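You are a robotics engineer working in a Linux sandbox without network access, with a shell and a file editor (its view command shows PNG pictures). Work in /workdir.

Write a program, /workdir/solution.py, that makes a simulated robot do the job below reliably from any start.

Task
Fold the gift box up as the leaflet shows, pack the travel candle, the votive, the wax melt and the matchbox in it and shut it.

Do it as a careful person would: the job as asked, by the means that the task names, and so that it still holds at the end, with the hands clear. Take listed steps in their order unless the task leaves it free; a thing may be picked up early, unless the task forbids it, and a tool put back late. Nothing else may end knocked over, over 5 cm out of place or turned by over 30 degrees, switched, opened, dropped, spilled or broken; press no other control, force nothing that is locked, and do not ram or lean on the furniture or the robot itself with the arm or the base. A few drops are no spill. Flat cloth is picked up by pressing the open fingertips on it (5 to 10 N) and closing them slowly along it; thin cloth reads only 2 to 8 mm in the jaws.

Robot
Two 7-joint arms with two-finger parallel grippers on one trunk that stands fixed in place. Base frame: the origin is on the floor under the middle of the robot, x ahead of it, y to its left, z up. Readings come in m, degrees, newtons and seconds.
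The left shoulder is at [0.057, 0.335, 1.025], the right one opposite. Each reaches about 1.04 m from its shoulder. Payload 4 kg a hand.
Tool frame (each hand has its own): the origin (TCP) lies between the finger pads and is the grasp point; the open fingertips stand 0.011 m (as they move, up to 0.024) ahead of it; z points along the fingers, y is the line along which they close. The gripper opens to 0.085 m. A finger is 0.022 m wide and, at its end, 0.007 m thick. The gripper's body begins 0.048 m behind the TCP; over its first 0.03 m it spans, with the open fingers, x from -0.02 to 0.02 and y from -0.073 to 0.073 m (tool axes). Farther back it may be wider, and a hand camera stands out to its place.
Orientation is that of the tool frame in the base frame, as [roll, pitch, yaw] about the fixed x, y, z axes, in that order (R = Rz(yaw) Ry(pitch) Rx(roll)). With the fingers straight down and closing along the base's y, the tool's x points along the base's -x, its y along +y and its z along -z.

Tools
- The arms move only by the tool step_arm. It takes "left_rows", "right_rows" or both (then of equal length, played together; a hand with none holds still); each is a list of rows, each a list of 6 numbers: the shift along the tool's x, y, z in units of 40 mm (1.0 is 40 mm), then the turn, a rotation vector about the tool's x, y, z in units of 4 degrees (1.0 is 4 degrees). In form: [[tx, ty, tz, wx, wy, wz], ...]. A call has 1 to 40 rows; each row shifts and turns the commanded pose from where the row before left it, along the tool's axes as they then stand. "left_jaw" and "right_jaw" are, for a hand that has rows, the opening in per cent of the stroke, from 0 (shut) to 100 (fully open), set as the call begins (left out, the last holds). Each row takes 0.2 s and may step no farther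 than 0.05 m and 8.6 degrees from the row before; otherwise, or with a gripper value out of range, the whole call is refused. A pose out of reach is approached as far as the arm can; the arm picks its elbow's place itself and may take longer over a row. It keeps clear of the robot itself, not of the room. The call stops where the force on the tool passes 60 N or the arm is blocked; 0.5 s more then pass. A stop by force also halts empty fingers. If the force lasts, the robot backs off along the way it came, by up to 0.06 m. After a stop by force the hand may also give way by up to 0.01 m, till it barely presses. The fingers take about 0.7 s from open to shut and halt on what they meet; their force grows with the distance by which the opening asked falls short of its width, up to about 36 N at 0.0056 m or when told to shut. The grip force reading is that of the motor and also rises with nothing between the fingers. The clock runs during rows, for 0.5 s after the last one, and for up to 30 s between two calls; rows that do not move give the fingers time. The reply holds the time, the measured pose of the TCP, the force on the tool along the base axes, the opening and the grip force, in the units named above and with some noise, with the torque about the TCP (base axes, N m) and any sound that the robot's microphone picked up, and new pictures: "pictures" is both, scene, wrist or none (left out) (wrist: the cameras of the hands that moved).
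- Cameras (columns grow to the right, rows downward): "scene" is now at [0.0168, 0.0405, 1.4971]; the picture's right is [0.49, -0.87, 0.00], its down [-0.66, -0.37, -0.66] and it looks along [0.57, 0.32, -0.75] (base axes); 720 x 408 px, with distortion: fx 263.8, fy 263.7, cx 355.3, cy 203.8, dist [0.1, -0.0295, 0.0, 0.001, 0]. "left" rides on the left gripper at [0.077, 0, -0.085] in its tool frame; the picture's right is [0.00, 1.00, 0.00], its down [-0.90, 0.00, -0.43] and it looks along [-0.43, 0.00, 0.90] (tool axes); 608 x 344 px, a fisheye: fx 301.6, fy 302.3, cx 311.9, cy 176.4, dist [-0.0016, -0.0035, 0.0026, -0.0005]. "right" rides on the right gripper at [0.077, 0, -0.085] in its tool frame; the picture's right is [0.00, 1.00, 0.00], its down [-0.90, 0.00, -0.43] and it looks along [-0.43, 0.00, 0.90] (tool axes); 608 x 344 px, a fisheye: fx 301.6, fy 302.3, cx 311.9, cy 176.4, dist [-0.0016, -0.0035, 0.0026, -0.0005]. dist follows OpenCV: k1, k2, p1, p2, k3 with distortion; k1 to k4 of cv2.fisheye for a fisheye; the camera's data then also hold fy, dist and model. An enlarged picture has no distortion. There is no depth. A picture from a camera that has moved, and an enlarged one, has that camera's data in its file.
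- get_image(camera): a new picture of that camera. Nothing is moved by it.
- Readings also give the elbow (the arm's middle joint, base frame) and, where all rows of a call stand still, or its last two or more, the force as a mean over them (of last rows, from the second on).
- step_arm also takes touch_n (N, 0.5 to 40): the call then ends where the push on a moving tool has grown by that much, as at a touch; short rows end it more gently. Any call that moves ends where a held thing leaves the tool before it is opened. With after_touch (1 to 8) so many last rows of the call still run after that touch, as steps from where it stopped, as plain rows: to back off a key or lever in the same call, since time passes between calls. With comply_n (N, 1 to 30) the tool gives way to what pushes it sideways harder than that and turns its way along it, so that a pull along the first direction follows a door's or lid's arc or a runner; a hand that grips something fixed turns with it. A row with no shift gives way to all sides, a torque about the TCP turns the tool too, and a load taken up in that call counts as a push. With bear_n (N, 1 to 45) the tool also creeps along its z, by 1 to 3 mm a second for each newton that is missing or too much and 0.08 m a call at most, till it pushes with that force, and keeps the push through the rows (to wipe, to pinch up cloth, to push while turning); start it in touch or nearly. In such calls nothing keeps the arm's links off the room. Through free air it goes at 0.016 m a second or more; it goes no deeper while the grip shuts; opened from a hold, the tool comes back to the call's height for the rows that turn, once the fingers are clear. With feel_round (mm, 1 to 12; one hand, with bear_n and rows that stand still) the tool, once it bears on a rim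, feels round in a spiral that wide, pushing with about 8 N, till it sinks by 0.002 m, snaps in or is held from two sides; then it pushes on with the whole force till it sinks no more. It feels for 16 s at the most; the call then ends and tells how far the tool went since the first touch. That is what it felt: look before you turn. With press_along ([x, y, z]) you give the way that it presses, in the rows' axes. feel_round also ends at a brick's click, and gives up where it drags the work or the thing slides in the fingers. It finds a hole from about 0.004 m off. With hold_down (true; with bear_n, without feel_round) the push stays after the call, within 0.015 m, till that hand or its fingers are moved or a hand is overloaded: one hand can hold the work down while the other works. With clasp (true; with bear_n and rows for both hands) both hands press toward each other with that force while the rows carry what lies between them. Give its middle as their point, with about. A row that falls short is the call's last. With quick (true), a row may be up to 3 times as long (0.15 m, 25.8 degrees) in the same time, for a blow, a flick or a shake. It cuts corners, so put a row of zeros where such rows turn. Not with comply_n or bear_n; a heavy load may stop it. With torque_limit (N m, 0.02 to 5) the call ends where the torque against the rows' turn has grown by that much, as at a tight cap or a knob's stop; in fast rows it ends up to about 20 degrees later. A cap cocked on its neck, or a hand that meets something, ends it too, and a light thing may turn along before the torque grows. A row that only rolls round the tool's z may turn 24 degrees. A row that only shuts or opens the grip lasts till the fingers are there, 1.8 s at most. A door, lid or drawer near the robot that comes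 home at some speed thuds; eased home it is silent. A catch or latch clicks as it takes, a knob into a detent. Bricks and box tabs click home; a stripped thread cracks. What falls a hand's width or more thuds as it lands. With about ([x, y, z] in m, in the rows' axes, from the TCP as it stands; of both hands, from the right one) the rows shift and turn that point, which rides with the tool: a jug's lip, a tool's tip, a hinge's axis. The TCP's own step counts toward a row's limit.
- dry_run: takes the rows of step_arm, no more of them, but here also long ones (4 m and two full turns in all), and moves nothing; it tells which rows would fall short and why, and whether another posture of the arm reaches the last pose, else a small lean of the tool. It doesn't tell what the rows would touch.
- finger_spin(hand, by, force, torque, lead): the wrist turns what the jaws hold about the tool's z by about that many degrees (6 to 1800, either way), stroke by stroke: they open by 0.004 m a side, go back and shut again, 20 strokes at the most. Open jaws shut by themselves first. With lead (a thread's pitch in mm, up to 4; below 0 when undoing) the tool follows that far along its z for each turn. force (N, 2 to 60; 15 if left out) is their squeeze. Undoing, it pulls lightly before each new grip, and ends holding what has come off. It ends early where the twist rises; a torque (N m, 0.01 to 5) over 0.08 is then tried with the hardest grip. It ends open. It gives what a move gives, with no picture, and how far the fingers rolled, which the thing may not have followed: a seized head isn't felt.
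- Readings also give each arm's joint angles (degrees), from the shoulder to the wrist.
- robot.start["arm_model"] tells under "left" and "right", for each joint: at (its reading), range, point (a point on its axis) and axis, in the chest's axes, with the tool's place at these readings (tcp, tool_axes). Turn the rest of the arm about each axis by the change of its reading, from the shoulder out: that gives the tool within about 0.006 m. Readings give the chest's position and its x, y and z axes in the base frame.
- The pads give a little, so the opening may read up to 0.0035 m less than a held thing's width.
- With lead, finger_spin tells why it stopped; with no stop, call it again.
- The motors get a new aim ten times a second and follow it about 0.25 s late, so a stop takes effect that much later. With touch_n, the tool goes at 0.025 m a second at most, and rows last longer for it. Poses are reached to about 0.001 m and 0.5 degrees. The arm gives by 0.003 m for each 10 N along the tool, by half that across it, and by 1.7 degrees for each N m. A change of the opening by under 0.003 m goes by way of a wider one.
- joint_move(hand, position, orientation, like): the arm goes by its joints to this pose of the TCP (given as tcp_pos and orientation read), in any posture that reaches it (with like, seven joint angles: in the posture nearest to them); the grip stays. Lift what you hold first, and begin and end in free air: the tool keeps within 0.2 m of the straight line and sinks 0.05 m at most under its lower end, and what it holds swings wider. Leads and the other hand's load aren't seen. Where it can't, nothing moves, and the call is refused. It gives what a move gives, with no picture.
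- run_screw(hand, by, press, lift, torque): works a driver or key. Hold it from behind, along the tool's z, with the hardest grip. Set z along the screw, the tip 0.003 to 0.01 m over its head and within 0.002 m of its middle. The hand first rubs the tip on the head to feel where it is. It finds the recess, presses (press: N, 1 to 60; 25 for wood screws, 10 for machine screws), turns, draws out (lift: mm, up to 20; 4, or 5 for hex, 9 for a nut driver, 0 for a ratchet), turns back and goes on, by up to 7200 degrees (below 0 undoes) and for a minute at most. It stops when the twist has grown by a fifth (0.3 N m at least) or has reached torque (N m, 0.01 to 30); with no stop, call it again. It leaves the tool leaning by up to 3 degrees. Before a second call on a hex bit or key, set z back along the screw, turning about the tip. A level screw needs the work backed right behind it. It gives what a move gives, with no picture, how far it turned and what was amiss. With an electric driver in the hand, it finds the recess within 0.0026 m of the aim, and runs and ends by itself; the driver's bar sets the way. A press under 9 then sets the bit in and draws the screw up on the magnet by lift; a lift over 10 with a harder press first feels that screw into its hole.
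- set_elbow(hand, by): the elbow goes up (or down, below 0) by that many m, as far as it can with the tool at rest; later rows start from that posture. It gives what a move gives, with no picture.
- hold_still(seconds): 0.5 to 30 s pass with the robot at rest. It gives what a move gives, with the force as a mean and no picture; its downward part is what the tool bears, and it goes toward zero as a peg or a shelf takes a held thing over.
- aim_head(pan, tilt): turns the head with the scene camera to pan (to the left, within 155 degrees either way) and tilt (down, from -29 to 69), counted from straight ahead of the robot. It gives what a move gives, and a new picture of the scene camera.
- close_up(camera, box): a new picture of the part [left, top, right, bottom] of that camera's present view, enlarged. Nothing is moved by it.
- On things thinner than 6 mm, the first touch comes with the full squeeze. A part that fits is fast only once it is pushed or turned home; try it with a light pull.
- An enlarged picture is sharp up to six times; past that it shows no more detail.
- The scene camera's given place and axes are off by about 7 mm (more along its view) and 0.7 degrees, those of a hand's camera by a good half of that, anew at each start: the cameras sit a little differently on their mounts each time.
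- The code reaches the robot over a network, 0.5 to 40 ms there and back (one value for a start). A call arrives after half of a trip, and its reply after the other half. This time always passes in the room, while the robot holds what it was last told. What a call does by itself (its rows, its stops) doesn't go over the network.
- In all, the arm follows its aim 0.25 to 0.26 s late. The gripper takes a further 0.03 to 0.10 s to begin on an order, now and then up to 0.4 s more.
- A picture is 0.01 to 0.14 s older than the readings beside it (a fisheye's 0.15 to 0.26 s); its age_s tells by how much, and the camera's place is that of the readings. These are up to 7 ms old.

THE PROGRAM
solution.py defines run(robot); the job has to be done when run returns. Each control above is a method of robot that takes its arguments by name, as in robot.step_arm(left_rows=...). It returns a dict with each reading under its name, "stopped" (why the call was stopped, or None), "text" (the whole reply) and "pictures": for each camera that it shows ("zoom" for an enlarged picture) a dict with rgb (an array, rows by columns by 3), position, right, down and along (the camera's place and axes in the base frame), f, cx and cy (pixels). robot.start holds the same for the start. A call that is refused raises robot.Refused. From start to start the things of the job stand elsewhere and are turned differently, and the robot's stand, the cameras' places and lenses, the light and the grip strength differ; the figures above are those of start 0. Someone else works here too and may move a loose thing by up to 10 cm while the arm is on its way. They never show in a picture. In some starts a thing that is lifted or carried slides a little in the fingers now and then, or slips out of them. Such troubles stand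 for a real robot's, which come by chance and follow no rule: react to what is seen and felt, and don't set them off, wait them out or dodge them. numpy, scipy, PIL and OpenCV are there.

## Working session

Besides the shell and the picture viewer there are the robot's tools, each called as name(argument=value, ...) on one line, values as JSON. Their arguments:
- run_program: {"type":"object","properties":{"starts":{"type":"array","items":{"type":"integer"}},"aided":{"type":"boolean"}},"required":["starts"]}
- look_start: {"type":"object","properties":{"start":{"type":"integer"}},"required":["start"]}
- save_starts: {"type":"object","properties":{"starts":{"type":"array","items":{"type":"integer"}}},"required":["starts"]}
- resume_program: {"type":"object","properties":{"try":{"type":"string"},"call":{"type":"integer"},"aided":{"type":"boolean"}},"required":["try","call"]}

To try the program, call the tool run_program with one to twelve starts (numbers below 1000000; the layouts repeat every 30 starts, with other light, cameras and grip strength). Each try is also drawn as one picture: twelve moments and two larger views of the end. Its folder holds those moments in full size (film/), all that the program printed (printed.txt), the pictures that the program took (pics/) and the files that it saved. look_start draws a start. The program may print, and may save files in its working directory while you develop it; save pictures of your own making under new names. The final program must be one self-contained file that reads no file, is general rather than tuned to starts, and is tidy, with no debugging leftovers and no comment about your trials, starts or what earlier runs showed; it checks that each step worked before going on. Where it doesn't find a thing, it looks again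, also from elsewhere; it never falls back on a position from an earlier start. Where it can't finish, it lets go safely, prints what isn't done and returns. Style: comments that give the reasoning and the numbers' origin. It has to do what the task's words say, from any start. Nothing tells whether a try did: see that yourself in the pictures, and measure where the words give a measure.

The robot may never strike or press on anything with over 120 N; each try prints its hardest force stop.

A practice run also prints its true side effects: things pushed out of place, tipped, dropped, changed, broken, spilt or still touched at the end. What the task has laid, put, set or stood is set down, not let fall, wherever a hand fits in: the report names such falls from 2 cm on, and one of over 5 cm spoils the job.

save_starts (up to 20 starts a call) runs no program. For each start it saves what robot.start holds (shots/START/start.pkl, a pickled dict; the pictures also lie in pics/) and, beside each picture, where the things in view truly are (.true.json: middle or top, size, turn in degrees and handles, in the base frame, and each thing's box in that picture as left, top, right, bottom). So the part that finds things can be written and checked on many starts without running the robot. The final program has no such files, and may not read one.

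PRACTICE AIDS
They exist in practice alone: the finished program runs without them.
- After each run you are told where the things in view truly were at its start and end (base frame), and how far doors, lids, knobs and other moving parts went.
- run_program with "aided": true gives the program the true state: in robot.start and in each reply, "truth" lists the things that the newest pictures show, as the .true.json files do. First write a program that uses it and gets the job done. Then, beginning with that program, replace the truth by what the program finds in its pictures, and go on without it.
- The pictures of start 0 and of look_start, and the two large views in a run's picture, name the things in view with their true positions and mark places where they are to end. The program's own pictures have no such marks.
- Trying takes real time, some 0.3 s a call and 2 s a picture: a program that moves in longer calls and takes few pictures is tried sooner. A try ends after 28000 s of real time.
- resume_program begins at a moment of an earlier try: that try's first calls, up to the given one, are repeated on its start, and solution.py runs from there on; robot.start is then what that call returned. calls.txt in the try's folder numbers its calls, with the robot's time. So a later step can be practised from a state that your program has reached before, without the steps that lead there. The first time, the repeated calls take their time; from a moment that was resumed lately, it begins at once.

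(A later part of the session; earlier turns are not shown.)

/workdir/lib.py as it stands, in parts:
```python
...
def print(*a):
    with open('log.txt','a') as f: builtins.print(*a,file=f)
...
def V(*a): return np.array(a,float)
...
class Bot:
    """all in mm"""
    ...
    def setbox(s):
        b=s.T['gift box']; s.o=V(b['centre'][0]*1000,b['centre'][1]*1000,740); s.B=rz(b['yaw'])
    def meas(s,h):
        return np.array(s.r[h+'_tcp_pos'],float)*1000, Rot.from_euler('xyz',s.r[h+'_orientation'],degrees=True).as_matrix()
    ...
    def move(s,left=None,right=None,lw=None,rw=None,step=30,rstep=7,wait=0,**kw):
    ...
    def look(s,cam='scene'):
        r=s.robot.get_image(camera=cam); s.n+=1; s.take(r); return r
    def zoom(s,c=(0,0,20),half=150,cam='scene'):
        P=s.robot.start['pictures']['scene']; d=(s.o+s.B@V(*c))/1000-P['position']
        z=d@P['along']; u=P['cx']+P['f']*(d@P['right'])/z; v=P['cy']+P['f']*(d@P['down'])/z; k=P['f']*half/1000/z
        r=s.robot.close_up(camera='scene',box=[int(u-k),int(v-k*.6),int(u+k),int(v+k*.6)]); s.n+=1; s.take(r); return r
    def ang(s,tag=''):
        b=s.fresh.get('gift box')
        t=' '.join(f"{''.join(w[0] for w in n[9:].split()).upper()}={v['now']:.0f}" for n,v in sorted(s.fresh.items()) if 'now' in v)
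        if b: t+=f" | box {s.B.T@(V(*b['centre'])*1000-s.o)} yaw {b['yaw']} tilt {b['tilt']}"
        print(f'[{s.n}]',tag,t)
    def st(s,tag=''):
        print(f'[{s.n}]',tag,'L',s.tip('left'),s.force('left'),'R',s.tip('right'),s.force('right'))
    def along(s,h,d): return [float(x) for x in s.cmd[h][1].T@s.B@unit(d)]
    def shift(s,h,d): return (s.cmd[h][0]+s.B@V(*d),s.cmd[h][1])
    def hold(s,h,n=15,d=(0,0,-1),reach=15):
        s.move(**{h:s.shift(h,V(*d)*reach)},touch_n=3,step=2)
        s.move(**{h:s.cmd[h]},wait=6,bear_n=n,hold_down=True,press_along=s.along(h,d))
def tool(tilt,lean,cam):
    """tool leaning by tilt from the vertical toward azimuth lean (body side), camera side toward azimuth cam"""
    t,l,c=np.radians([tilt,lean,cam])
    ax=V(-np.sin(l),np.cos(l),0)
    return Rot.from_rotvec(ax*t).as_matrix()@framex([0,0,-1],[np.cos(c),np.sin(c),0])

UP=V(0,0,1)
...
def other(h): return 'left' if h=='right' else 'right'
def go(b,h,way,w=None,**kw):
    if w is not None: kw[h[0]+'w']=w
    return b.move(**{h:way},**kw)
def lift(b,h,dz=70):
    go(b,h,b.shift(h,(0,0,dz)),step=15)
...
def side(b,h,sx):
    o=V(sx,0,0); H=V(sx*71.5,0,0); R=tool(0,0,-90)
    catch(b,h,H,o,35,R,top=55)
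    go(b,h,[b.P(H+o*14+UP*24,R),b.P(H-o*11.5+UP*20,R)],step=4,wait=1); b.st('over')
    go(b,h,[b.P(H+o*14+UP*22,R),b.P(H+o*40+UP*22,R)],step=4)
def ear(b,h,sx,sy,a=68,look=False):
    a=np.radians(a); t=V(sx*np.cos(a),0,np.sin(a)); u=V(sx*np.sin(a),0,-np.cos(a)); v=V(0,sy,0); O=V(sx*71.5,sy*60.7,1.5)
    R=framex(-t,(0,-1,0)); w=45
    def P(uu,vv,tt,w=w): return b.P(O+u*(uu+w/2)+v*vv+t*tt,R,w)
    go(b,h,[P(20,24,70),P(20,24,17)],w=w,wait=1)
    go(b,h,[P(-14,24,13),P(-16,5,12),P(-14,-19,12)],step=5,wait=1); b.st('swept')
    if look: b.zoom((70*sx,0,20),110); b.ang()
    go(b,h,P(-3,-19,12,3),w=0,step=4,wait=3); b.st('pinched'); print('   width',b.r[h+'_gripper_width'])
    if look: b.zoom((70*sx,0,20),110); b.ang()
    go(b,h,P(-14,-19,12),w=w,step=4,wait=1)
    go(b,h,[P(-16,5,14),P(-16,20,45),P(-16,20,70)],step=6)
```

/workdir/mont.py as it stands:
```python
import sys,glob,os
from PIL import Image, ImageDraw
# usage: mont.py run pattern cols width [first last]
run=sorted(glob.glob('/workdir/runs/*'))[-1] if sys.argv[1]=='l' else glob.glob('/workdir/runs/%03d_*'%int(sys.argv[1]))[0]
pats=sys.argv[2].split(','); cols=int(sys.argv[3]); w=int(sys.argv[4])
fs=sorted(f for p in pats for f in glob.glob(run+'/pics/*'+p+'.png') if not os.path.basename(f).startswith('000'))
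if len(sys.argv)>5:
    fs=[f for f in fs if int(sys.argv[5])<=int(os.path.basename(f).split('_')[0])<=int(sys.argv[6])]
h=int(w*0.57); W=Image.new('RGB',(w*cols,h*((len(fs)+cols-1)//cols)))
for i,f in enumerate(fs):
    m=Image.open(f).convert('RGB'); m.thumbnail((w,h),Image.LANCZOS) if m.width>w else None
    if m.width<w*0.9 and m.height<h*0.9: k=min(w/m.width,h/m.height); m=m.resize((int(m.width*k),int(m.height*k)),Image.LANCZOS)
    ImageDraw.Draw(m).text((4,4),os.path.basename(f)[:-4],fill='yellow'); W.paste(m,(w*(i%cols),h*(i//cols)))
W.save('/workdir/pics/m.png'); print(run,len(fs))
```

View /workdir/pics/m.png

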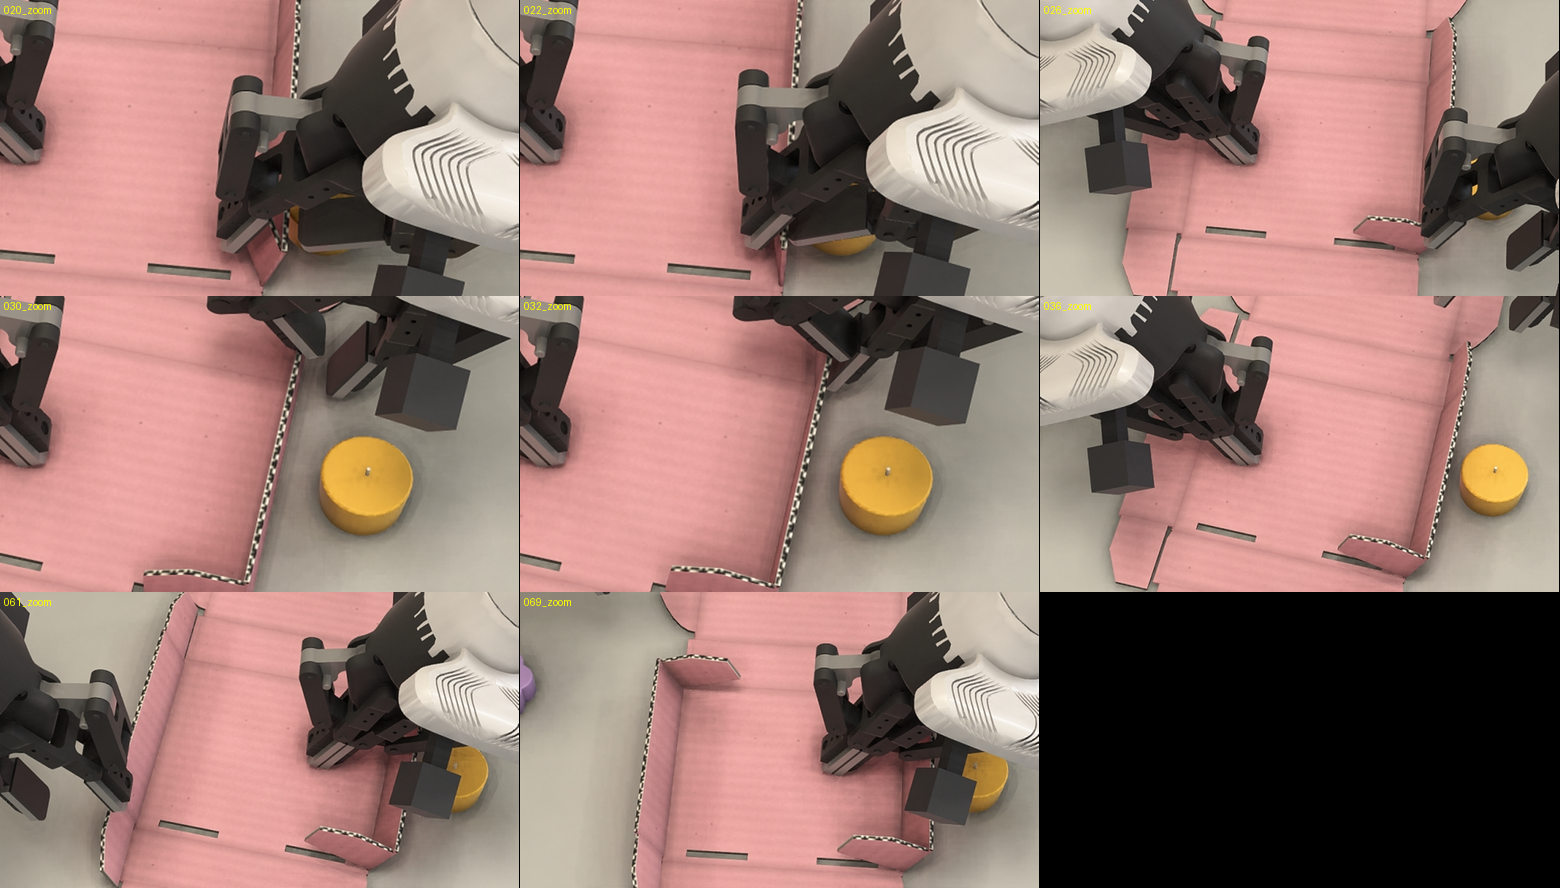

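```bash
cd /workdir; python3 - <<'E'
s=open('lib.py').read()
s=s[:s.index('def ear(')]
s+='''
def ear(b,h,sx,sy):
    R=tool(0,0,-90)
    def P(x,y,z): return b.P((sx*x,sy*y,z),R)
    way=[P(106,89,48),P(104,89,14)]
    go(b,h,way,step=25)
    way=[P(76-31*np.sin(a),60.7+31*np.cos(a),15) for a in np.radians(np.arange(-20,151,17))]
    go(b,h,way,step=10); b.st('swept')
    go(b,h,[P(48,45,18),P(44,50,48)],step=15)
def front(b,h):
    R=tool(0,0,0 if h=='right' else 180); o=V(0,-1,0); H=V(0,-64,0); L=75; ht=7
    go(b,h,[b.P(H+o*(L+ht+5)+UP*90,R),b.P(H+o*(L+ht+5)+UP*6,R)],w=0,wait=1)
    go(b,h,b.shift(h,(0,0,-8)),touch_n=3,step=2)
    go(b,h,b.shift(h,-o*5),bear_n=2,press_along=b.along(h,-UP),step=1,wait=1)
    go(b,h,b.cmd[h],bear_n=8,press_along=b.along(h,-o),wait=6); b.st('push')
    p0=b.cmd[h]
    def A(t):
        r=L-min(4,1+t/5); t=np.radians(t)
        return (p0[0]+b.B@(o*(r*np.cos(t)-L)+UP*r*np.sin(t)),p0[1])
    for rng in ((2.5,5,7.5,10,13,16,20),(24,28,32,36,40),(44,48,52,56,60)):
        go(b,h,[A(t) for t in rng],wait=2); b.st('up'); b.zoom((0,-60,20),130); b.ang()
    go(b,h,[b.P((0,-85,60),R),b.P((0,-66,56),R)],step=4,wait=2); b.st('90'); b.zoom((0,-60,20),130); b.ang()
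    go(b,h,[b.P((0,-57,52),R)],step=4,wait=2); b.st('over'); b.zoom((0,-60,20),130); b.ang()
    w=34
    go(b,h,[b.P((0,-55,46),R,w)],w=w,step=2,wait=2); b.st('open'); b.zoom((0,-60,20),130); b.ang()
    go(b,h,[b.P((0,-53,30),R,w),b.P((0,-53,13),R,w)],step=3,wait=2); b.st('down'); b.zoom((0,-60,20),130); b.ang()
    go(b,h,[b.P((0,-60.7,13),R,10)],w=0,step=2,wait=3); b.st('pinch'); print(b.r[h+'_gripper_width']); b.zoom((0,-60,20),130); b.ang()
    go(b,h,b.shift(h,(0,0,-3)),step=1,wait=2); b.st('push down'); b.zoom((0,-60,20),130); b.ang()
    go(b,h,b.cmd[h],w=30,wait=2)
    lift(b,h); b.zoom((0,-30,20),130); b.ang('free')
'''
open('lib.py','w').write(s)
E
cat > e1.py <<'E'
def run(robot):
    b=Bot(robot); b.setbox()
    for h,sx in (('right',1),('left',-1)):
        g=other(h); RH=tool(28,90+90*sx,-90)
        b.move(**{g:b.P((-38*sx,0,70),RH),h:b.P((125*sx,0,80),tool(0,0,-90))},lw=0,rw=0,step=45)
        go(b,g,b.P((-38*sx,0,12),RH))
        b.hold(g,28)
        side(b,h,sx)
        lift(b,h,26)
        for sy in (-1,1):
            ear(b,h,sx,sy)
        go(b,h,b.P((125*sx,0,80),tool(0,0,-90)))
        b.zoom((0,0,20),150); b.ang('ears')
        lift(b,g)
    RH=tool(28,150,-90)
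    b.move(left=b.P((-30,35,70),RH),right=b.P((100,-100,90),tool(0,0,-90)))
    go(b,'left',b.P((-30,35,12),RH))
    b.hold('left',28)
    front(b,'right')
E
cat lib.py e1.py > solution.py
```

```text
(no output)
```

run_program(starts=[1,28], aided=true)

```text
start 1: the program ran to its end; ended at 114 s after 71 calls; force stops 0; side effects: gift is still touched; gift left side is still touched; picture: runs/011_start1/film.png
truly, at the start (base frame, m): gift box middle [0.456, -0.012, 0.741], turned -96.0 degrees; travel candle middle [0.413, 0.299, 0.753], turned 32.0 degrees; gift box inside top [0.457, -0.013, 0.743], turned -96.0 degrees; votive middle [0.376, -0.165, 0.754], turned -50.0 degrees; wax melt middle [0.503, 0.171, 0.749], turned 31.0 degrees; matchbox middle [0.425, -0.25, 0.748], turned -29.0 degrees; gift box left side middle [0.466, 0.076, 0.741], turned to 0.0 degrees (shut 90.0, open 0.0); gift box left front ear middle [0.384, 0.085, 0.741], turned to 0.0 degrees (shut 90.0, open 0.0); gift box right side middle [0.446, -0.101, 0.741], turned to 0.0 degrees (shut 90.0, open 0.0); gift box left back ear middle [0.546, 0.067, 0.741], turned to 0.0 degrees (shut 90.0, open 0.0); gift box right front ear middle [0.364, -0.091, 0.741], turned to 0.0 degrees (shut 90.0, open 0.0); gift box right back ear middle [0.526, -0.11, 0.741], turned to 0.0 degrees (shut 90.0, open 0.0); gift box front wall middle [0.374, -0.003, 0.741], turned to -0.0 degrees (shut 90.0, open 0.0); gift box wall top middle [0.354, -0.001, 0.741], turned to 0.0 degrees (shut 90.0, open 0.0); gift box inner wall middle [0.333, 0.001, 0.741], turned to 0.0 degrees (shut 90.0, open 0.0); gift box back wall middle [0.537, -0.021, 0.741], turned to -0.0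 degrees (shut 90.0, open 0.0)
truly, at the end (base frame, m): gift box middle [0.471, -0.022, 0.741], turned -100.0 degrees; travel candle middle [0.413, 0.299, 0.753], turned 32.0 degrees; gift box inside top [0.473, -0.022, 0.743], turned -100.0 degrees; votive middle [0.376, -0.165, 0.754], turned -50.0 degrees; wax melt middle [0.503, 0.171, 0.749], turned 31.0 degrees; matchbox middle [0.425, -0.25, 0.748], turned -29.0 degrees; gift box left side middle [0.485, 0.056, 0.758], turned to 66.8 degrees (shut 90.0, open 0.0); gift box left back ear middle [0.564, 0.042, 0.757], turned to -0.6 degrees (shut 90.0, open 0.0); gift box back wall middle [0.552, -0.036, 0.741], turned to 0.3 degrees (shut 90.0, open 0.0); gift box right front ear middle [0.397, -0.071, 0.767], turned to 79.6 degrees (shut 90.0, open 0.0); gift box front wall middle [0.391, -0.008, 0.742], turned to 0.0 degrees (shut 90.0, open 0.0); gift box wall top middle [0.37, -0.004, 0.742], turned to 0.3 degrees (shut 90.0, open 0.0); gift box left front ear middle [0.404, 0.07, 0.757], turned to -0.6 degrees (shut 90.0, open 0.0); gift box right back ear middle [0.523, -0.094, 0.766], turned to 81.3 degrees (shut 90.0, open 0.0); gift box inner wall middle [0.35, 0.0, 0.742], turned to 1.3 degrees (shut 90.0, open 0.0); gift box right side middle [0.457, -0.101, 0.757], turned to 61.4 degrees (shut 90.0, open 0.0)
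truly, parts that move: gift box left side turns from 90 (shut) to 0 (open) degrees: 0 at the start, 0 to 136.6 on the way, 66.8 at the end; gift box left front ear turns from 90 (shut) to 0 (open) degrees: 0 at the start, -4.8 to 0 on the way, -0.6 at the end; gift box right side turns from 90 (shut) to 0 (open) degrees: 0 at the start, 0 to 136.1 on the way, 61.4 at the end; gift box left back ear turns from 90 (shut) to 0 (open) degrees: 0 at the start, -6.2 to 0.5 on the way, -0.6 at the end; gift box right front ear turns from 90 (shut) to 0 (open) degrees: 0 at the start, -3.2 to 157.8 on the way, 79.6 at the end; gift box right back ear turns from 90 (shut) to 0 (open) degrees: 0 at the start, -3.2 to 159.2 on the way, 81.3 at the end; gift box front wall turns from 90 (shut) to 0 (open) degrees: -0 at the start, -0 to 0.1 on the way, 0 at the end; gift box wall top turns from 90 (shut) to 0 (open) degrees: 0 at the start, 0 to 0.3 on the way, 0.3 at the end

start 28: the program ran to its end; ended at 117 s after 71 calls; force stops 0; side effects: gift is still touched; picture: runs/011_start28/film.png
truly, at the start (base frame, m): gift box middle [0.418, -0.055, 0.741], turned -82.0 degrees; travel candle middle [0.504, 0.269, 0.753], turned -43.0 degrees; gift box inside top [0.42, -0.055, 0.743], turned -82.0 degrees; votive middle [0.564, -0.24, 0.754], turned 151.0 degrees; wax melt middle [0.457, 0.123, 0.749], turned 44.0 degrees; matchbox middle [0.484, -0.241, 0.748], turned 141.0 degrees; gift box right side middle [0.432, -0.143, 0.741], turned to 0.0 degrees (shut 90.0, open 0.0); gift box right front ear middle [0.35, -0.155, 0.741], turned to 0.0 degrees (shut 90.0, open 0.0); gift box right back ear middle [0.512, -0.131, 0.741], turned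 to 0.0 degrees (shut 90.0, open 0.0); gift box left back ear middle [0.485, 0.045, 0.741], turned to 0.0 degrees (shut 90.0, open 0.0); gift box front wall middle [0.338, -0.067, 0.741], turned to -0.0 degrees (shut 90.0, open 0.0); gift box back wall middle [0.499, -0.043, 0.741], turned to -0.0 degrees (shut 90.0, open 0.0); gift box left lid wing middle [0.566, 0.048, 0.741], turned to 0.0 degrees (shut 90.0, open 0.0); gift box wall top middle [0.317, -0.07, 0.741], turned to 0.0 degrees (shut 90.0, open 0.0); gift box inner wall middle [0.297, -0.073, 0.741], turned to 0.0 degrees (shut 90.0, open 0.0); gift box left side middle [0.405, 0.033, 0.741], turned to 0.0 degrees (shut 90.0, open 0.0)
truly, at the end (base frame, m): gift box middle [0.398, -0.03, 0.741], turned -99.0 degrees; travel candle middle [0.504, 0.269, 0.753], turned -43.0 degrees; gift box inside top [0.399, -0.03, 0.743], turned -99.0 degrees; votive middle [0.564, -0.24, 0.754], turned 151.0 degrees; wax melt middle [0.457, 0.123, 0.749], turned 44.0 degrees; matchbox middle [0.484, -0.241, 0.748], turned 141.0 degrees; gift box back wall middle [0.479, -0.043, 0.741], turned to 0.3 degrees (shut 90.0, open 0.0); gift box left back ear middle [0.492, 0.045, 0.742], turned to 1.3 degrees (shut 90.0, open 0.0); gift box left side middle [0.412, 0.058, 0.742], turned to 0.3 degrees (shut 90.0, open 0.0); gift box right side middle [0.385, -0.11, 0.756], turned to 54.7 degrees (shut 90.0, open 0.0); gift box right front ear middle [0.304, -0.097, 0.755], turned to -1.3 degrees (shut 90.0, open 0.0); gift box lid middle [0.554, -0.055, 0.742], turned to -0.2 degrees (shut 90.0, open 0.0); gift box right back ear middle [0.465, -0.121, 0.757], turned to 7.0 degrees (shut 90.0, open 0.0); gift box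 front wall middle [0.317, -0.017, 0.742], turned to -0.1 degrees (shut 90.0, open 0.0); gift box left lid wing middle [0.569, 0.023, 0.742], turned to 0.6 degrees (shut 90.0, open 0.0); gift box wall top middle [0.296, -0.013, 0.742], turned to -0.1 degrees (shut 90.0, open 0.0)
truly, parts that move: gift box right side turns from 90 (shut) to 0 (open) degrees: 0 at the start, 0 to 136.1 on the way, 54.7 at the end; gift box right front ear turns from 90 (shut) to 0 (open) degrees: 0 at the start, -3.1 to 0 on the way, -1.3 at the end; gift box right back ear turns from 90 (shut) to 0 (open) degrees: 0 at the start, -4.9 to 20.9 on the way, 7 at the end; gift box left back ear turns from 90 (shut) to 0 (open) degrees: 0 at the start, 0 to 2.1 on the way, 1.3 at the end; gift box front wall turns from 90 (shut) to 0 (open) degrees: -0 at the start, -0.3 to 1.3 on the way, -0.1 at the end; gift box back wall turns from 90 (shut) to 0 (open) degrees: -0 at the start, -0.9 to 0.5 on the way, 0.3 at the end; gift box left lid wing turns from 90 (shut) to 0 (open) degrees: 0 at the start, 0 to 0.6 on the way, 0.6 at the end; gift box wall top turns from 90 (shut) to 0 (open) degrees: 0 at the start, -0.2 to 0 on the way, -0.1 at the end
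```

```bash
cd /workdir; ./L 11 | grep -v STOP.*changed; ./L 12 | grep -v STOP.*changed | tail -n 12;  python3 mont.py 11 zoom 3 520
```

```text
[8] push L [-37.5   0.7   2.9] [-6.3 -3.7 27.5] R [112.6  -2.7  -0.4] [7.6 0.7 3.5]
[9] up L [-37.5   0.8   2.9] [-6.5 -2.6 27.3] R [95.6 -2.8 29.5] [8.  1.1 5.6]
[10] over L [-37.5   0.8   2.9] [-7.8 -3.3 28.1] R [58.  -0.5 20.5] [ 5.9 -1.1  4.1]
[14] swept L [-39.5   5.9   2.7] [-10.1   1.6  28.7] R [ 55.2 -32.3  13.5] [ 0.2 -0.6  0.1]
[17] swept L [-40.3  -5.5   3.3] [-9.6 -9.6 23. ] R [63.6 46.9 22.6] [11.5 14.  11.6]
[20] ears BW=0 FW=1 IW=-0 LBE=1 LFE=1 LS=1 RBE=7 RFE=-1 RS=70 WT=-0 | box [-25.1 -20.7   1. ] yaw -100.0 tilt 0
[29] push L [-81.5  -1.9   2.7] [-0.1 -0.1  0.5] R [32.   4.   3.5] [ 5.2 -3.3 27.9]
[30] up L [-64.7  -2.1  31.1] [ 0.  -0.5 -0.2] R [31.6  4.3  3.2] [ 5.6 -2.6 27.9]
[31] over L [-59.8   0.6  20.2] [ 0.5  0.  -0.9] R [31.4  4.4  3.1] [ 4.7 -2.7 26.4]
[35] swept L [-61.2 -33.6  14.6] [-0.  -0.1 -0.7] R [31.1  4.6  2.9] [ 3.9 -2.7 27. ]
[38] swept L [-62.   35.1  16.4] [0.1 0.1 1.2] R [31.1  4.9  3. ] [ 4.2 -2.5 27.3]
[41] ears BW=0 FW=1 LBE=1 LFE=1 LS=-0 L=-0 RBE=7 RFE=-1 RLW=0 RS=54 | box [-30.8 -17.9   1. ] yaw -99.0 tilt 0
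[50] push L [-29.1  37.5   4.9] [-5.6 -3.4 27.3] R [  -2.3 -130.7    2.6] [ 0.4 -0.3  1.4]
[51] up L [-29.   37.6   5. ] [-5.1 -3.1 27.4] R [  -1.2 -122.4   25.8] [0.2 0.1 0.3]
[52]  BW=0 FW=-0 IW=0 LBE=1 LS=0 L=-0 RBE=7 RFE=-1 RS=55 WT=-0 | box [-28.7 -17.2   1. ] yaw -99.0 tilt 0
[53] up L [-28.9  37.6   5. ] [-5.  -3.2 27. ] R [  -2.  -109.7   48.1] [-0.1  0.2  0.2]
[54]  BW=0 FW=-0 IW=0 LBE=1 LS=0 L=-0 RBE=7 RFE=-1 RS=55 WT=-0 | box [-28.7 -17.2   1. ] yaw -99.0 tilt 0
[55] up L [-28.7  37.6   5. ] [-4.7 -2.6 27. ] R [ -2.2 -91.1  63.8] [ 0.2  0.  -0.1]
[56]  BW=0 FW=-0 IW=0 LBE=1 LS=0 L=-0 RBE=7 RFE=-1 RS=55 WT=-0 | box [-28.7 -17.2   1. ] yaw -99.0 tilt 0
[57] 90 L [-28.6  37.7   5. ] [-5.1 -2.6 27. ] R [ -2.3 -65.5  54.9] [-0.   0.1 -0.1]
[58]  BW=0 FW=-0 LBE=1 LLW=1 LS=0 L=-0 RBE=7 RFE=-1 RS=55 WT=-0 | box [-28.7 -17.2   1. ] yaw -99.0 tilt 0
[59] over L [-28.6  37.7   5. ] [-4.9 -2.8 27.1] R [ -1.2 -56.2  50.5] [ 0.2  0.2 -0.2]
[60]  BW=0 FW=-0 LBE=1 LLW=1 LS=0 L=-0 RBE=7 RFE=-1 RS=55 WT=-0 | box [-28.5 -16.2   1. ] yaw -99.0 tilt 0
[61] open L [-28.6  38.    5.1] [-4.3 -2.4 27. ] R [ -1.3 -55.   46.2] [ 0.2 -0.2 -0. ]
[62]  BW=0 FW=-0 LBE=1 LLW=1 LS=0 L=-0 RBE=7 RFE=-1 RS=55 WT=-0 | box [-28.5 -16.2   1. ] yaw -99.0 tilt 0
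[63] down L [-28.5  38.    5. ] [-4.1 -3.  26.6] R [ -1.4 -53.1  13. ] [-0.1  0.2 -0.1]
[64]  BW=0 FW=-0 IW=0 LBE=1 LS=0 L=-0 RBE=7 RFE=-1 RS=55 WT=-0 | box [-28.5 -16.2   1. ] yaw -99.0 tilt 0
[65] pinch L [-28.5  38.1   5. ] [-4.  -2.2 26.6] R [ -2.1 -60.   13.6] [ 0.1 -0.5  0.1]
0.0
[66]  BW=0 FW=-0 IW=0 LBE=1 LS=0 L=-0 RBE=7 RFE=-1 RS=55 WT=-0 | box [-27.5 -16.3   1. ] yaw -99.0 tilt 0
[67] push down L [-28.4  38.1   5. ] [-3.9 -2.1 26.6] R [ -1.6 -61.3   9.4] [-0.2 -0.2 -0.1]
[68]  BW=0 FW=-0 IW=0 LBE=1 LS=0 L=-0 RBE=7 RFE=-1 RS=55 WT=-0 | box [-27.5 -16.3   1. ] yaw -99.0 tilt 0
[71] free BW=0 FW=-0 LBE=1 LLW=1 LS=0 L=-0 RBE=7 RFE=-1 RS=55 WT=-0 | box [-27.5 -16.3   1. ] yaw -99.0 tilt 0
==> /workdir/runs/011_start1 <==

==> /workdir/runs/011_start28/printed.txt <==
/workdir/runs/011_start28 12cat: /workdir/runs/011_start1: Is a directory
tail: error reading '/workdir/runs/011_start1': Is a directory
ls: cannot access '/workdir/runs/012_*': No such file or directory
cat: /log.txt: No such file or directory
tail: cannot open '/printed.txt' for reading: No such file or directory
```

View /workdir/pics/m.png

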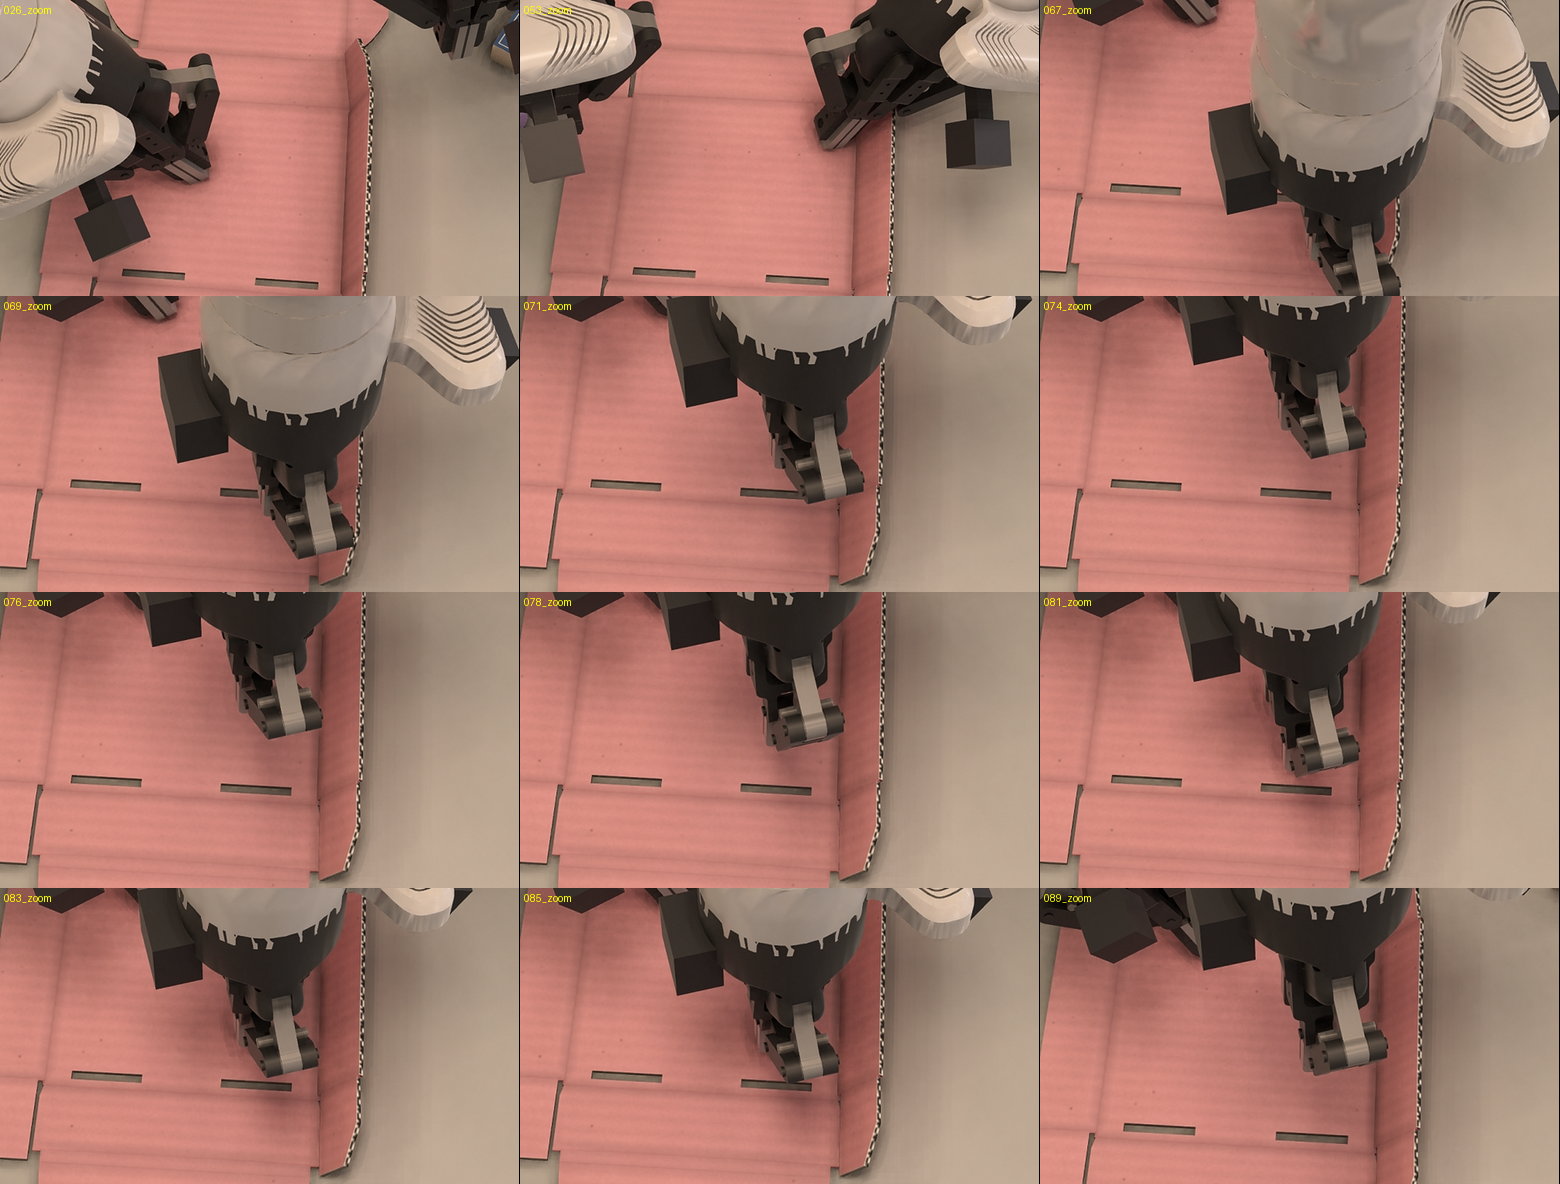

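```bash
cd /workdir; cat > L <<'E'
#!/bin/bash
# usage: L [start]  -> log of newest run (of that start)
if [ -n "$1" ]; then d=$(ls -d /workdir/runs/*_start$1 | tail -1); else d=$(ls -dt /workdir/runs/* | head -1); fi
echo $d; grep -v 'STOP.*changed' $d/log.txt; tail -n 8 $d/printed.txt
E
sed -i "s#^run=.*#run=max(glob.glob('/workdir/runs/*'),key=os.path.getmtime) if sys.argv[1]=='l' else sorted(glob.glob('/workdir/runs/*_start'+sys.argv[1]))[-1]#" mont.py
./L 1 | head -16; sed -n 10,22p runs/011_start1/calls.txt | cut -c1-80
cat > e1.py <<'E'
def run(robot):
    b=Bot(robot); b.setbox()
    h,sx=('right',1)
    g=other(h); RH=tool(28,90+90*sx,-90)
    b.move(**{g:b.P((-38*sx,0,70),RH),h:b.P((125*sx,0,80),tool(0,0,-90))},lw=0,rw=0,step=45)
    go(b,g,b.P((-38*sx,0,12),RH))
    b.hold(g,28)
    side(b,h,sx)
    lift(b,h,26)
    b.look(); b.ang()
    for sy,R,z in ((-1,tool(0,0,-90),14),(1,tool(30,0,-90),7)):
        def P(x,y,z): return b.P((sx*x,sy*y,z),R)
        go(b,h,[P(106,94,48),P(104,94,z)],step=25)
        for x,y in ((85,94),(75,94),(65,93),(56,90),(48,83),(43,74),(42,62)):
            go(b,h,P(x,y,z),step=5,wait=3); b.st(); b.zoom((70,sy*70,20),70); b.ang()
        go(b,h,[P(42,62,50)],step=15)
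E
cat lib.py e1.py > solution.py
```

```text
/workdir/runs/011_start1
[8] push L [-37.5   0.4   2.7] [-4.7 -6.1 29.1] R [112.3  -0.5  -0.2] [8.  0.2 4. ]
[9] up L [-37.6   0.5   2.7] [-4.8 -5.8 29.5] R [95.6 -0.4 29. ] [10.1  0.3  6.9]
[10] over L [-37.6   0.6   2.7] [-5.2 -6.2 29.4] R [57.9 -0.3 20.5] [5.7 0.4 4.6]
[14] swept L [-37.1   1.    2.8] [-4.9 -5.4 28.8] R [ 54.5 -34.2  14.5] [-1.1 -0.4  0.1]
[17] swept L [-37.1   1.6   3. ] [-4.6 -4.9 29. ] R [54.  32.9 14.8] [-0.2  0.2  0. ]
[20] ears BW=0 FW=0 IW=-0 LBE=0 LFE=0 LS=0 RBE=82 RFE=80 RS=63 WT=-0 | box [0.8 2.1 1. ] yaw -96.0 tilt 0
[29] push L [-111.    -0.6   -0.5] [-7.9  0.3  3.9] R [31.5  1.3  2.9] [ 5.7 -4.  28.6]
[30] up L [-94.   -0.6  29.6] [-7.5  0.5  5.5] R [31.6  1.4  2.9] [ 6.1 -3.7 27.9]
[31] over L [-56.8  -0.1  21.2] [-3.6  1.3  4.3] R [31.5  1.4  2.9] [ 4.4 -2.7 28.7]
[35] swept L [-53.7 -46.7  19.5] [ -3.5 -19.4  17.8] R [33.8 12.8  3. ] [ 8.1  9.3 27.2]
[38] swept L [-53.8  34.7  16.4] [-0.8  2.8  3.9] R [33.5 11.4  3.2] [ 7.5  6.6 28.4]
[41] ears BW=0 FW=0 IW=1 LBE=-1 LFE=-1 LS=79 RBE=81 RFE=80 RS=61 WT=0 | box [ 8.2 18.   1. ] yaw -100.0 tilt 0
[50] push L [-22.4  35.    5.1] [-4.2 -5.7 27.1] R [  -1.4 -138.2   -0.3] [ 0.1 -1.3  2.8]
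[51] up L [-22.3  35.2   4.9] [-4.2 -5.4 27.2] R [  -2.  -128.6   22.8] [-0.  -0.1 -0. ]
[52]  BW=0 FW=0 IW=1 LBE=-1 LFE=-1 LS=67 RBE=81 RFE=80 RS=61 WT=0 | box [ 7.5 14.9  1. ] yaw -100.0 tilt 0
10 18.3 s step_arm
11 21.6 s step_arm
12 22.5 s step_arm
13 24.2 s step_arm
14 27.2 s step_arm
15 28.7 s step_arm
16 31.0 s step_arm
17 34.1 s step_arm
18 35.6 s step_arm
19 37.6 s step_arm
20 37.6 s close_up
21 39.2 s step_arm
22 40.6 s step_arm
```

run_program(starts=[28], aided=true)

```text
start 28: the program ran to its end; ended at 55 s after 45 calls; force stops 0; side effects: gift is still touched; picture: runs/012_start28/film.png
truly, at the start (base frame, m): gift box middle [0.418, -0.055, 0.741], turned -82.0 degrees; travel candle middle [0.504, 0.269, 0.753], turned -43.0 degrees; gift box inside top [0.42, -0.055, 0.743], turned -82.0 degrees; votive middle [0.564, -0.24, 0.754], turned 151.0 degrees; wax melt middle [0.457, 0.123, 0.749], turned 44.0 degrees; matchbox middle [0.484, -0.241, 0.748], turned 141.0 degrees; gift box right side middle [0.432, -0.143, 0.741], turned to 0.0 degrees (shut 90.0, open 0.0); gift box right front ear middle [0.35, -0.155, 0.741], turned to 0.0 degrees (shut 90.0, open 0.0); gift box right back ear middle [0.512, -0.131, 0.741], turned to 0.0 degrees (shut 90.0, open 0.0); gift box left back ear middle [0.485, 0.045, 0.741], turned to 0.0 degrees (shut 90.0, open 0.0); gift box front wall middle [0.338, -0.067, 0.741], turned to -0.0 degrees (shut 90.0, open 0.0); gift box back wall middle [0.499, -0.043, 0.741], turned to -0.0 degrees (shut 90.0, open 0.0); gift box left lid wing middle [0.566, 0.048, 0.741], turned to 0.0 degrees (shut 90.0, open 0.0); gift box wall top middle [0.317, -0.07, 0.741], turned to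 0.0 degrees (shut 90.0, open 0.0); gift box inner wall middle [0.297, -0.073, 0.741], turned to 0.0 degrees (shut 90.0, open 0.0); gift box left side middle [0.405, 0.033, 0.741], turned to 0.0 degrees (shut 90.0, open 0.0)
truly, at the end (base frame, m): gift box middle [0.416, -0.059, 0.741], turned -84.0 degrees; travel candle middle [0.504, 0.269, 0.753], turned -43.0 degrees; gift box inside top [0.418, -0.059, 0.743], turned -84.0 degrees; votive middle [0.564, -0.24, 0.754], turned 151.0 degrees; wax melt middle [0.457, 0.123, 0.749], turned 44.0 degrees; matchbox middle [0.484, -0.241, 0.748], turned 141.0 degrees; gift box left side middle [0.407, 0.03, 0.742], turned to 0.2 degrees (shut 90.0, open 0.0); gift box right back ear middle [0.495, -0.116, 0.764], turned to 52.0 degrees (shut 90.0, open 0.0); gift box back wall middle [0.497, -0.051, 0.741], turned to 0.2 degrees (shut 90.0, open 0.0); gift box right side middle [0.424, -0.137, 0.758], turned to 66.1 degrees (shut 90.0, open 0.0); gift box left back ear middle [0.488, 0.037, 0.742], turned to 0.2 degrees (shut 90.0, open 0.0); gift box left front ear middle [0.326, 0.022, 0.742], turned to 0.0 degrees (shut 90.0, open 0.0); gift box front wall middle [0.335, -0.067, 0.742], turned to 0.0 degrees (shut 90.0, open 0.0); gift box wall top middle [0.314, -0.069, 0.742], turned to -0.0 degrees (shut 90.0, open 0.0); gift box lid middle [0.573, -0.044, 0.742], turned to -0.2 degrees (shut 90.0, open 0.0); gift box right lid wing middle [0.583, -0.123, 0.742], turned to -0.0 degrees (shut 90.0, open 0.0)
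truly, parts that move: gift box right side turns from 90 (shut) to 0 (open) degrees: 0 at the start, 0 to 136.5 on the way, 66.1 at the end; gift box right front ear turns from 90 (shut) to 0 (open) degrees: 0 at the start, -3.6 to 105.4 on the way, 54.3 at the end; gift box right back ear turns from 90 (shut) to 0 (open) degrees: 0 at the start, -3.6 to 94.3 on the way, 52 at the end; gift box left back ear turns from 90 (shut) to 0 (open) degrees: 0 at the start, 0 to 0.2 on the way, 0.2 at the end; gift box front wall turns from 90 (shut) to 0 (open) degrees: -0 at the start, -0 to -0 on the way, 0 at the end; gift box back wall turns from 90 (shut) to 0 (open) degrees: -0 at the start, -0 to 0.2 on the way, 0.2 at the end; gift box left lid wing turns from 90 (shut) to 0 (open) degrees: 0 at the start, 0 to 0 on the way, 0 at the end; gift box wall top turns from 90 (shut) to 0 (open) degrees: 0 at the start, 0 to 0 on the way, -0 at the end
```

```bash
cd /workdir; ./L | sed -e 's/BW=.*RBE=/RBE=/' -e 's/ L \[.*R \[/ R [/'
```

```text
/workdir/runs/012_start28
[8] push R [112.5  -2.2  -0.4] [7.6 0.6 3.4]
[9] up R [95.5 -2.3 29.3] [9.  0.4 7.1]
[10] over R [57.6 -0.  20.4] [ 6.5 -1.6  4.3]
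[13]  RBE=-1 RFE=-1 RS=71 WT=-0 | box [1.1 0.9 1. ] yaw -82.0 tilt 0
[15]  R [ 78.3 -94.6  13.8] [0.7 0.  0.1]
[16]  RBE=-1 RFE=24 RS=84 WT=-0 | box [1.1 0.9 1. ] yaw -82.0 tilt 0
[17]  R [ 68.4 -93.8  13.1] [ 0.6 -0.2  0.2]
[18]  RBE=-1 RFE=39 RS=84 WT=-0 | box [1.1 0.9 1. ] yaw -82.0 tilt 0
[19]  R [ 59.6 -92.9  13. ] [ 0.4 -0.3  0.1]
[20]  RBE=-1 RFE=50 RS=83 WT=-0 | box [1.1 0.9 1. ] yaw -82.0 tilt 0
[21]  R [ 50.6 -89.5  13.7] [ 0.3 -0.6  0.2]
[22]  RBE=-1 RFE=61 RS=82 WT=-0 | box [1.1 0.9 1. ] yaw -82.0 tilt 0
[23]  R [ 41.9 -82.5  12.1] [ 0.3 -0.7  0.2]
[24]  RBE=-1 RFE=75 RS=81 WT=-0 | box [1.1 0.9 1. ] yaw -82.0 tilt 0
[25]  R [ 36.6 -74.   13.1] [ 0.2 -0.4  0. ]
[26]  RBE=-1 RFE=87 RS=78 WT=-0 | box [1.3 1.8 1. ] yaw -82.0 tilt 0
[27]  R [ 35.4 -62.1  13.4] [-0.1 -0.4  0.3]
[28]  RBE=-1 RFE=105 RS=74 WT=-0 | box [1.3 1.8 1. ] yaw -82.0 tilt 0
[31]  R [79.6 94.2  6.6] [ 1.   0.2 -0.4]
[32]  RBE=14 RLW=-0 RS=72 WT=-0 | box [1.3 1.8 1. ] yaw -82.0 tilt 0
[33]  R [69.9 95.7  5.5] [1.3 0.5 0.3]
[34]  RBE=28 RLW=-0 RS=78 WT=-0 | box [1.3 1.8 1. ] yaw -82.0 tilt 0
[35]  R [60.5 93.6  6.2] [0.6 0.5 0. ]
[36]  RBE=45 RLW=-0 RS=77 WT=-0 | box [2.3 1.7 1. ] yaw -81.0 tilt 0
[37]  R [51.1 90.6  6.8] [0.1 0.4 0.2]
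[38]  RBE=60 RLW=-0 RS=76 WT=-0 | box [2.3 1.7 1. ] yaw -81.0 tilt 0
[39]  R [41.1 83.1  6.6] [0.2 0.5 0.1]
[40]  RBE=77 RLW=-0 RS=72 WT=-0 | box [2.3 1.7 1. ] yaw -81.0 tilt 0
[41]  R [37.8 74.7  8.5] [-0.   2.2  0.7]
[42]  RBE=94 RLW=-0 RS=73 WT=-0 | box [2.3 1.7 1. ] yaw -82.0 tilt 0
[43]  R [38.7 67.5  9.4] [3.  9.1 2.7]
[44]  RBE=94 RLW=-0 RS=78 WT=-0 | box [ 3.7 -2.5  1. ] yaw -84.0 tilt 0
```

```bash
cd /workdir; python3 - <<'E'
s=open('lib.py').read()
a=s.index('def ear('); z=s.index('def front(')
s=s[:a]+'''def resync(b,h):
    e=b.B.T@(b.meas(h)[0]-b.cmd[h][0]); print('   resync',h,e)
    b.cmd[h]=(b.meas(h)[0],b.cmd[h][1])
def ear(b,h,sx,sy):
    R=tool(0,0,-90)
    def P(x,y,z): return b.P((sx*x,sy*y,z),R)
    go(b,h,[P(110,96,48),P(108,96,8),P(96,96,7)],step=25)
    way=[P(88,96,7),P(81,96,7)]+[P(74-r*np.sin(a),60.7+r*np.cos(a),z) for a,r,z in zip(np.radians([0,11,22,35,50,68,86,104,122,138,154]),[35.5,36,36.5,37,37,37,37,37,37,37,37],[7,7,7,7,8,9,10,10,10,10,10])]
    go(b,h,way,step=12); b.st('swept')
    go(b,h,[P(46,34,14),P(36,45,48)],step=20)
'''+s[z:]
s=s.replace("""    go(b,h,[b.P(H+o*14+UP*22,R),b.P(H+o*40+UP*22,R)],step=4)
""","""    go(b,h,[b.P(H+o*14+UP*22,R),b.P(H+o*45+UP*22,R),b.P(H+o*45+UP*48,R)],step=8); resync(b,h)
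""")
open('lib.py','w').write(s)
E
cat > e1.py <<'E'
def run(robot):
    b=Bot(robot); b.setbox()
    for h,sx in (('right',1),('left',-1)):
        g=other(h); RH=tool(28,90+90*sx,-90)
        b.move(**{g:b.P((-38*sx,0,70),RH),h:b.P((125*sx,0,80),tool(0,0,-90))},lw=0,rw=0,step=45)
        go(b,g,b.P((-38*sx,0,12),RH))
        b.hold(g,28)
        side(b,h,sx)
        for sy in (-1,1):
            ear(b,h,sx,sy)
        go(b,h,b.P((125*sx,0,80),tool(0,0,-90)))
        lift(b,g); resync(b,g)
        b.zoom((0,0,20),150); b.ang('ears'); b.setbox()
    RH=tool(28,150,-90)
    b.move(left=b.P((-30,35,70),RH),right=b.P((100,-100,90),tool(0,0,-90)))
    go(b,'left',b.P((-30,35,12),RH))
    b.hold('left',28)
    front(b,'right')
E
cat lib.py e1.py > solution.py
```

```text
(no output)
```

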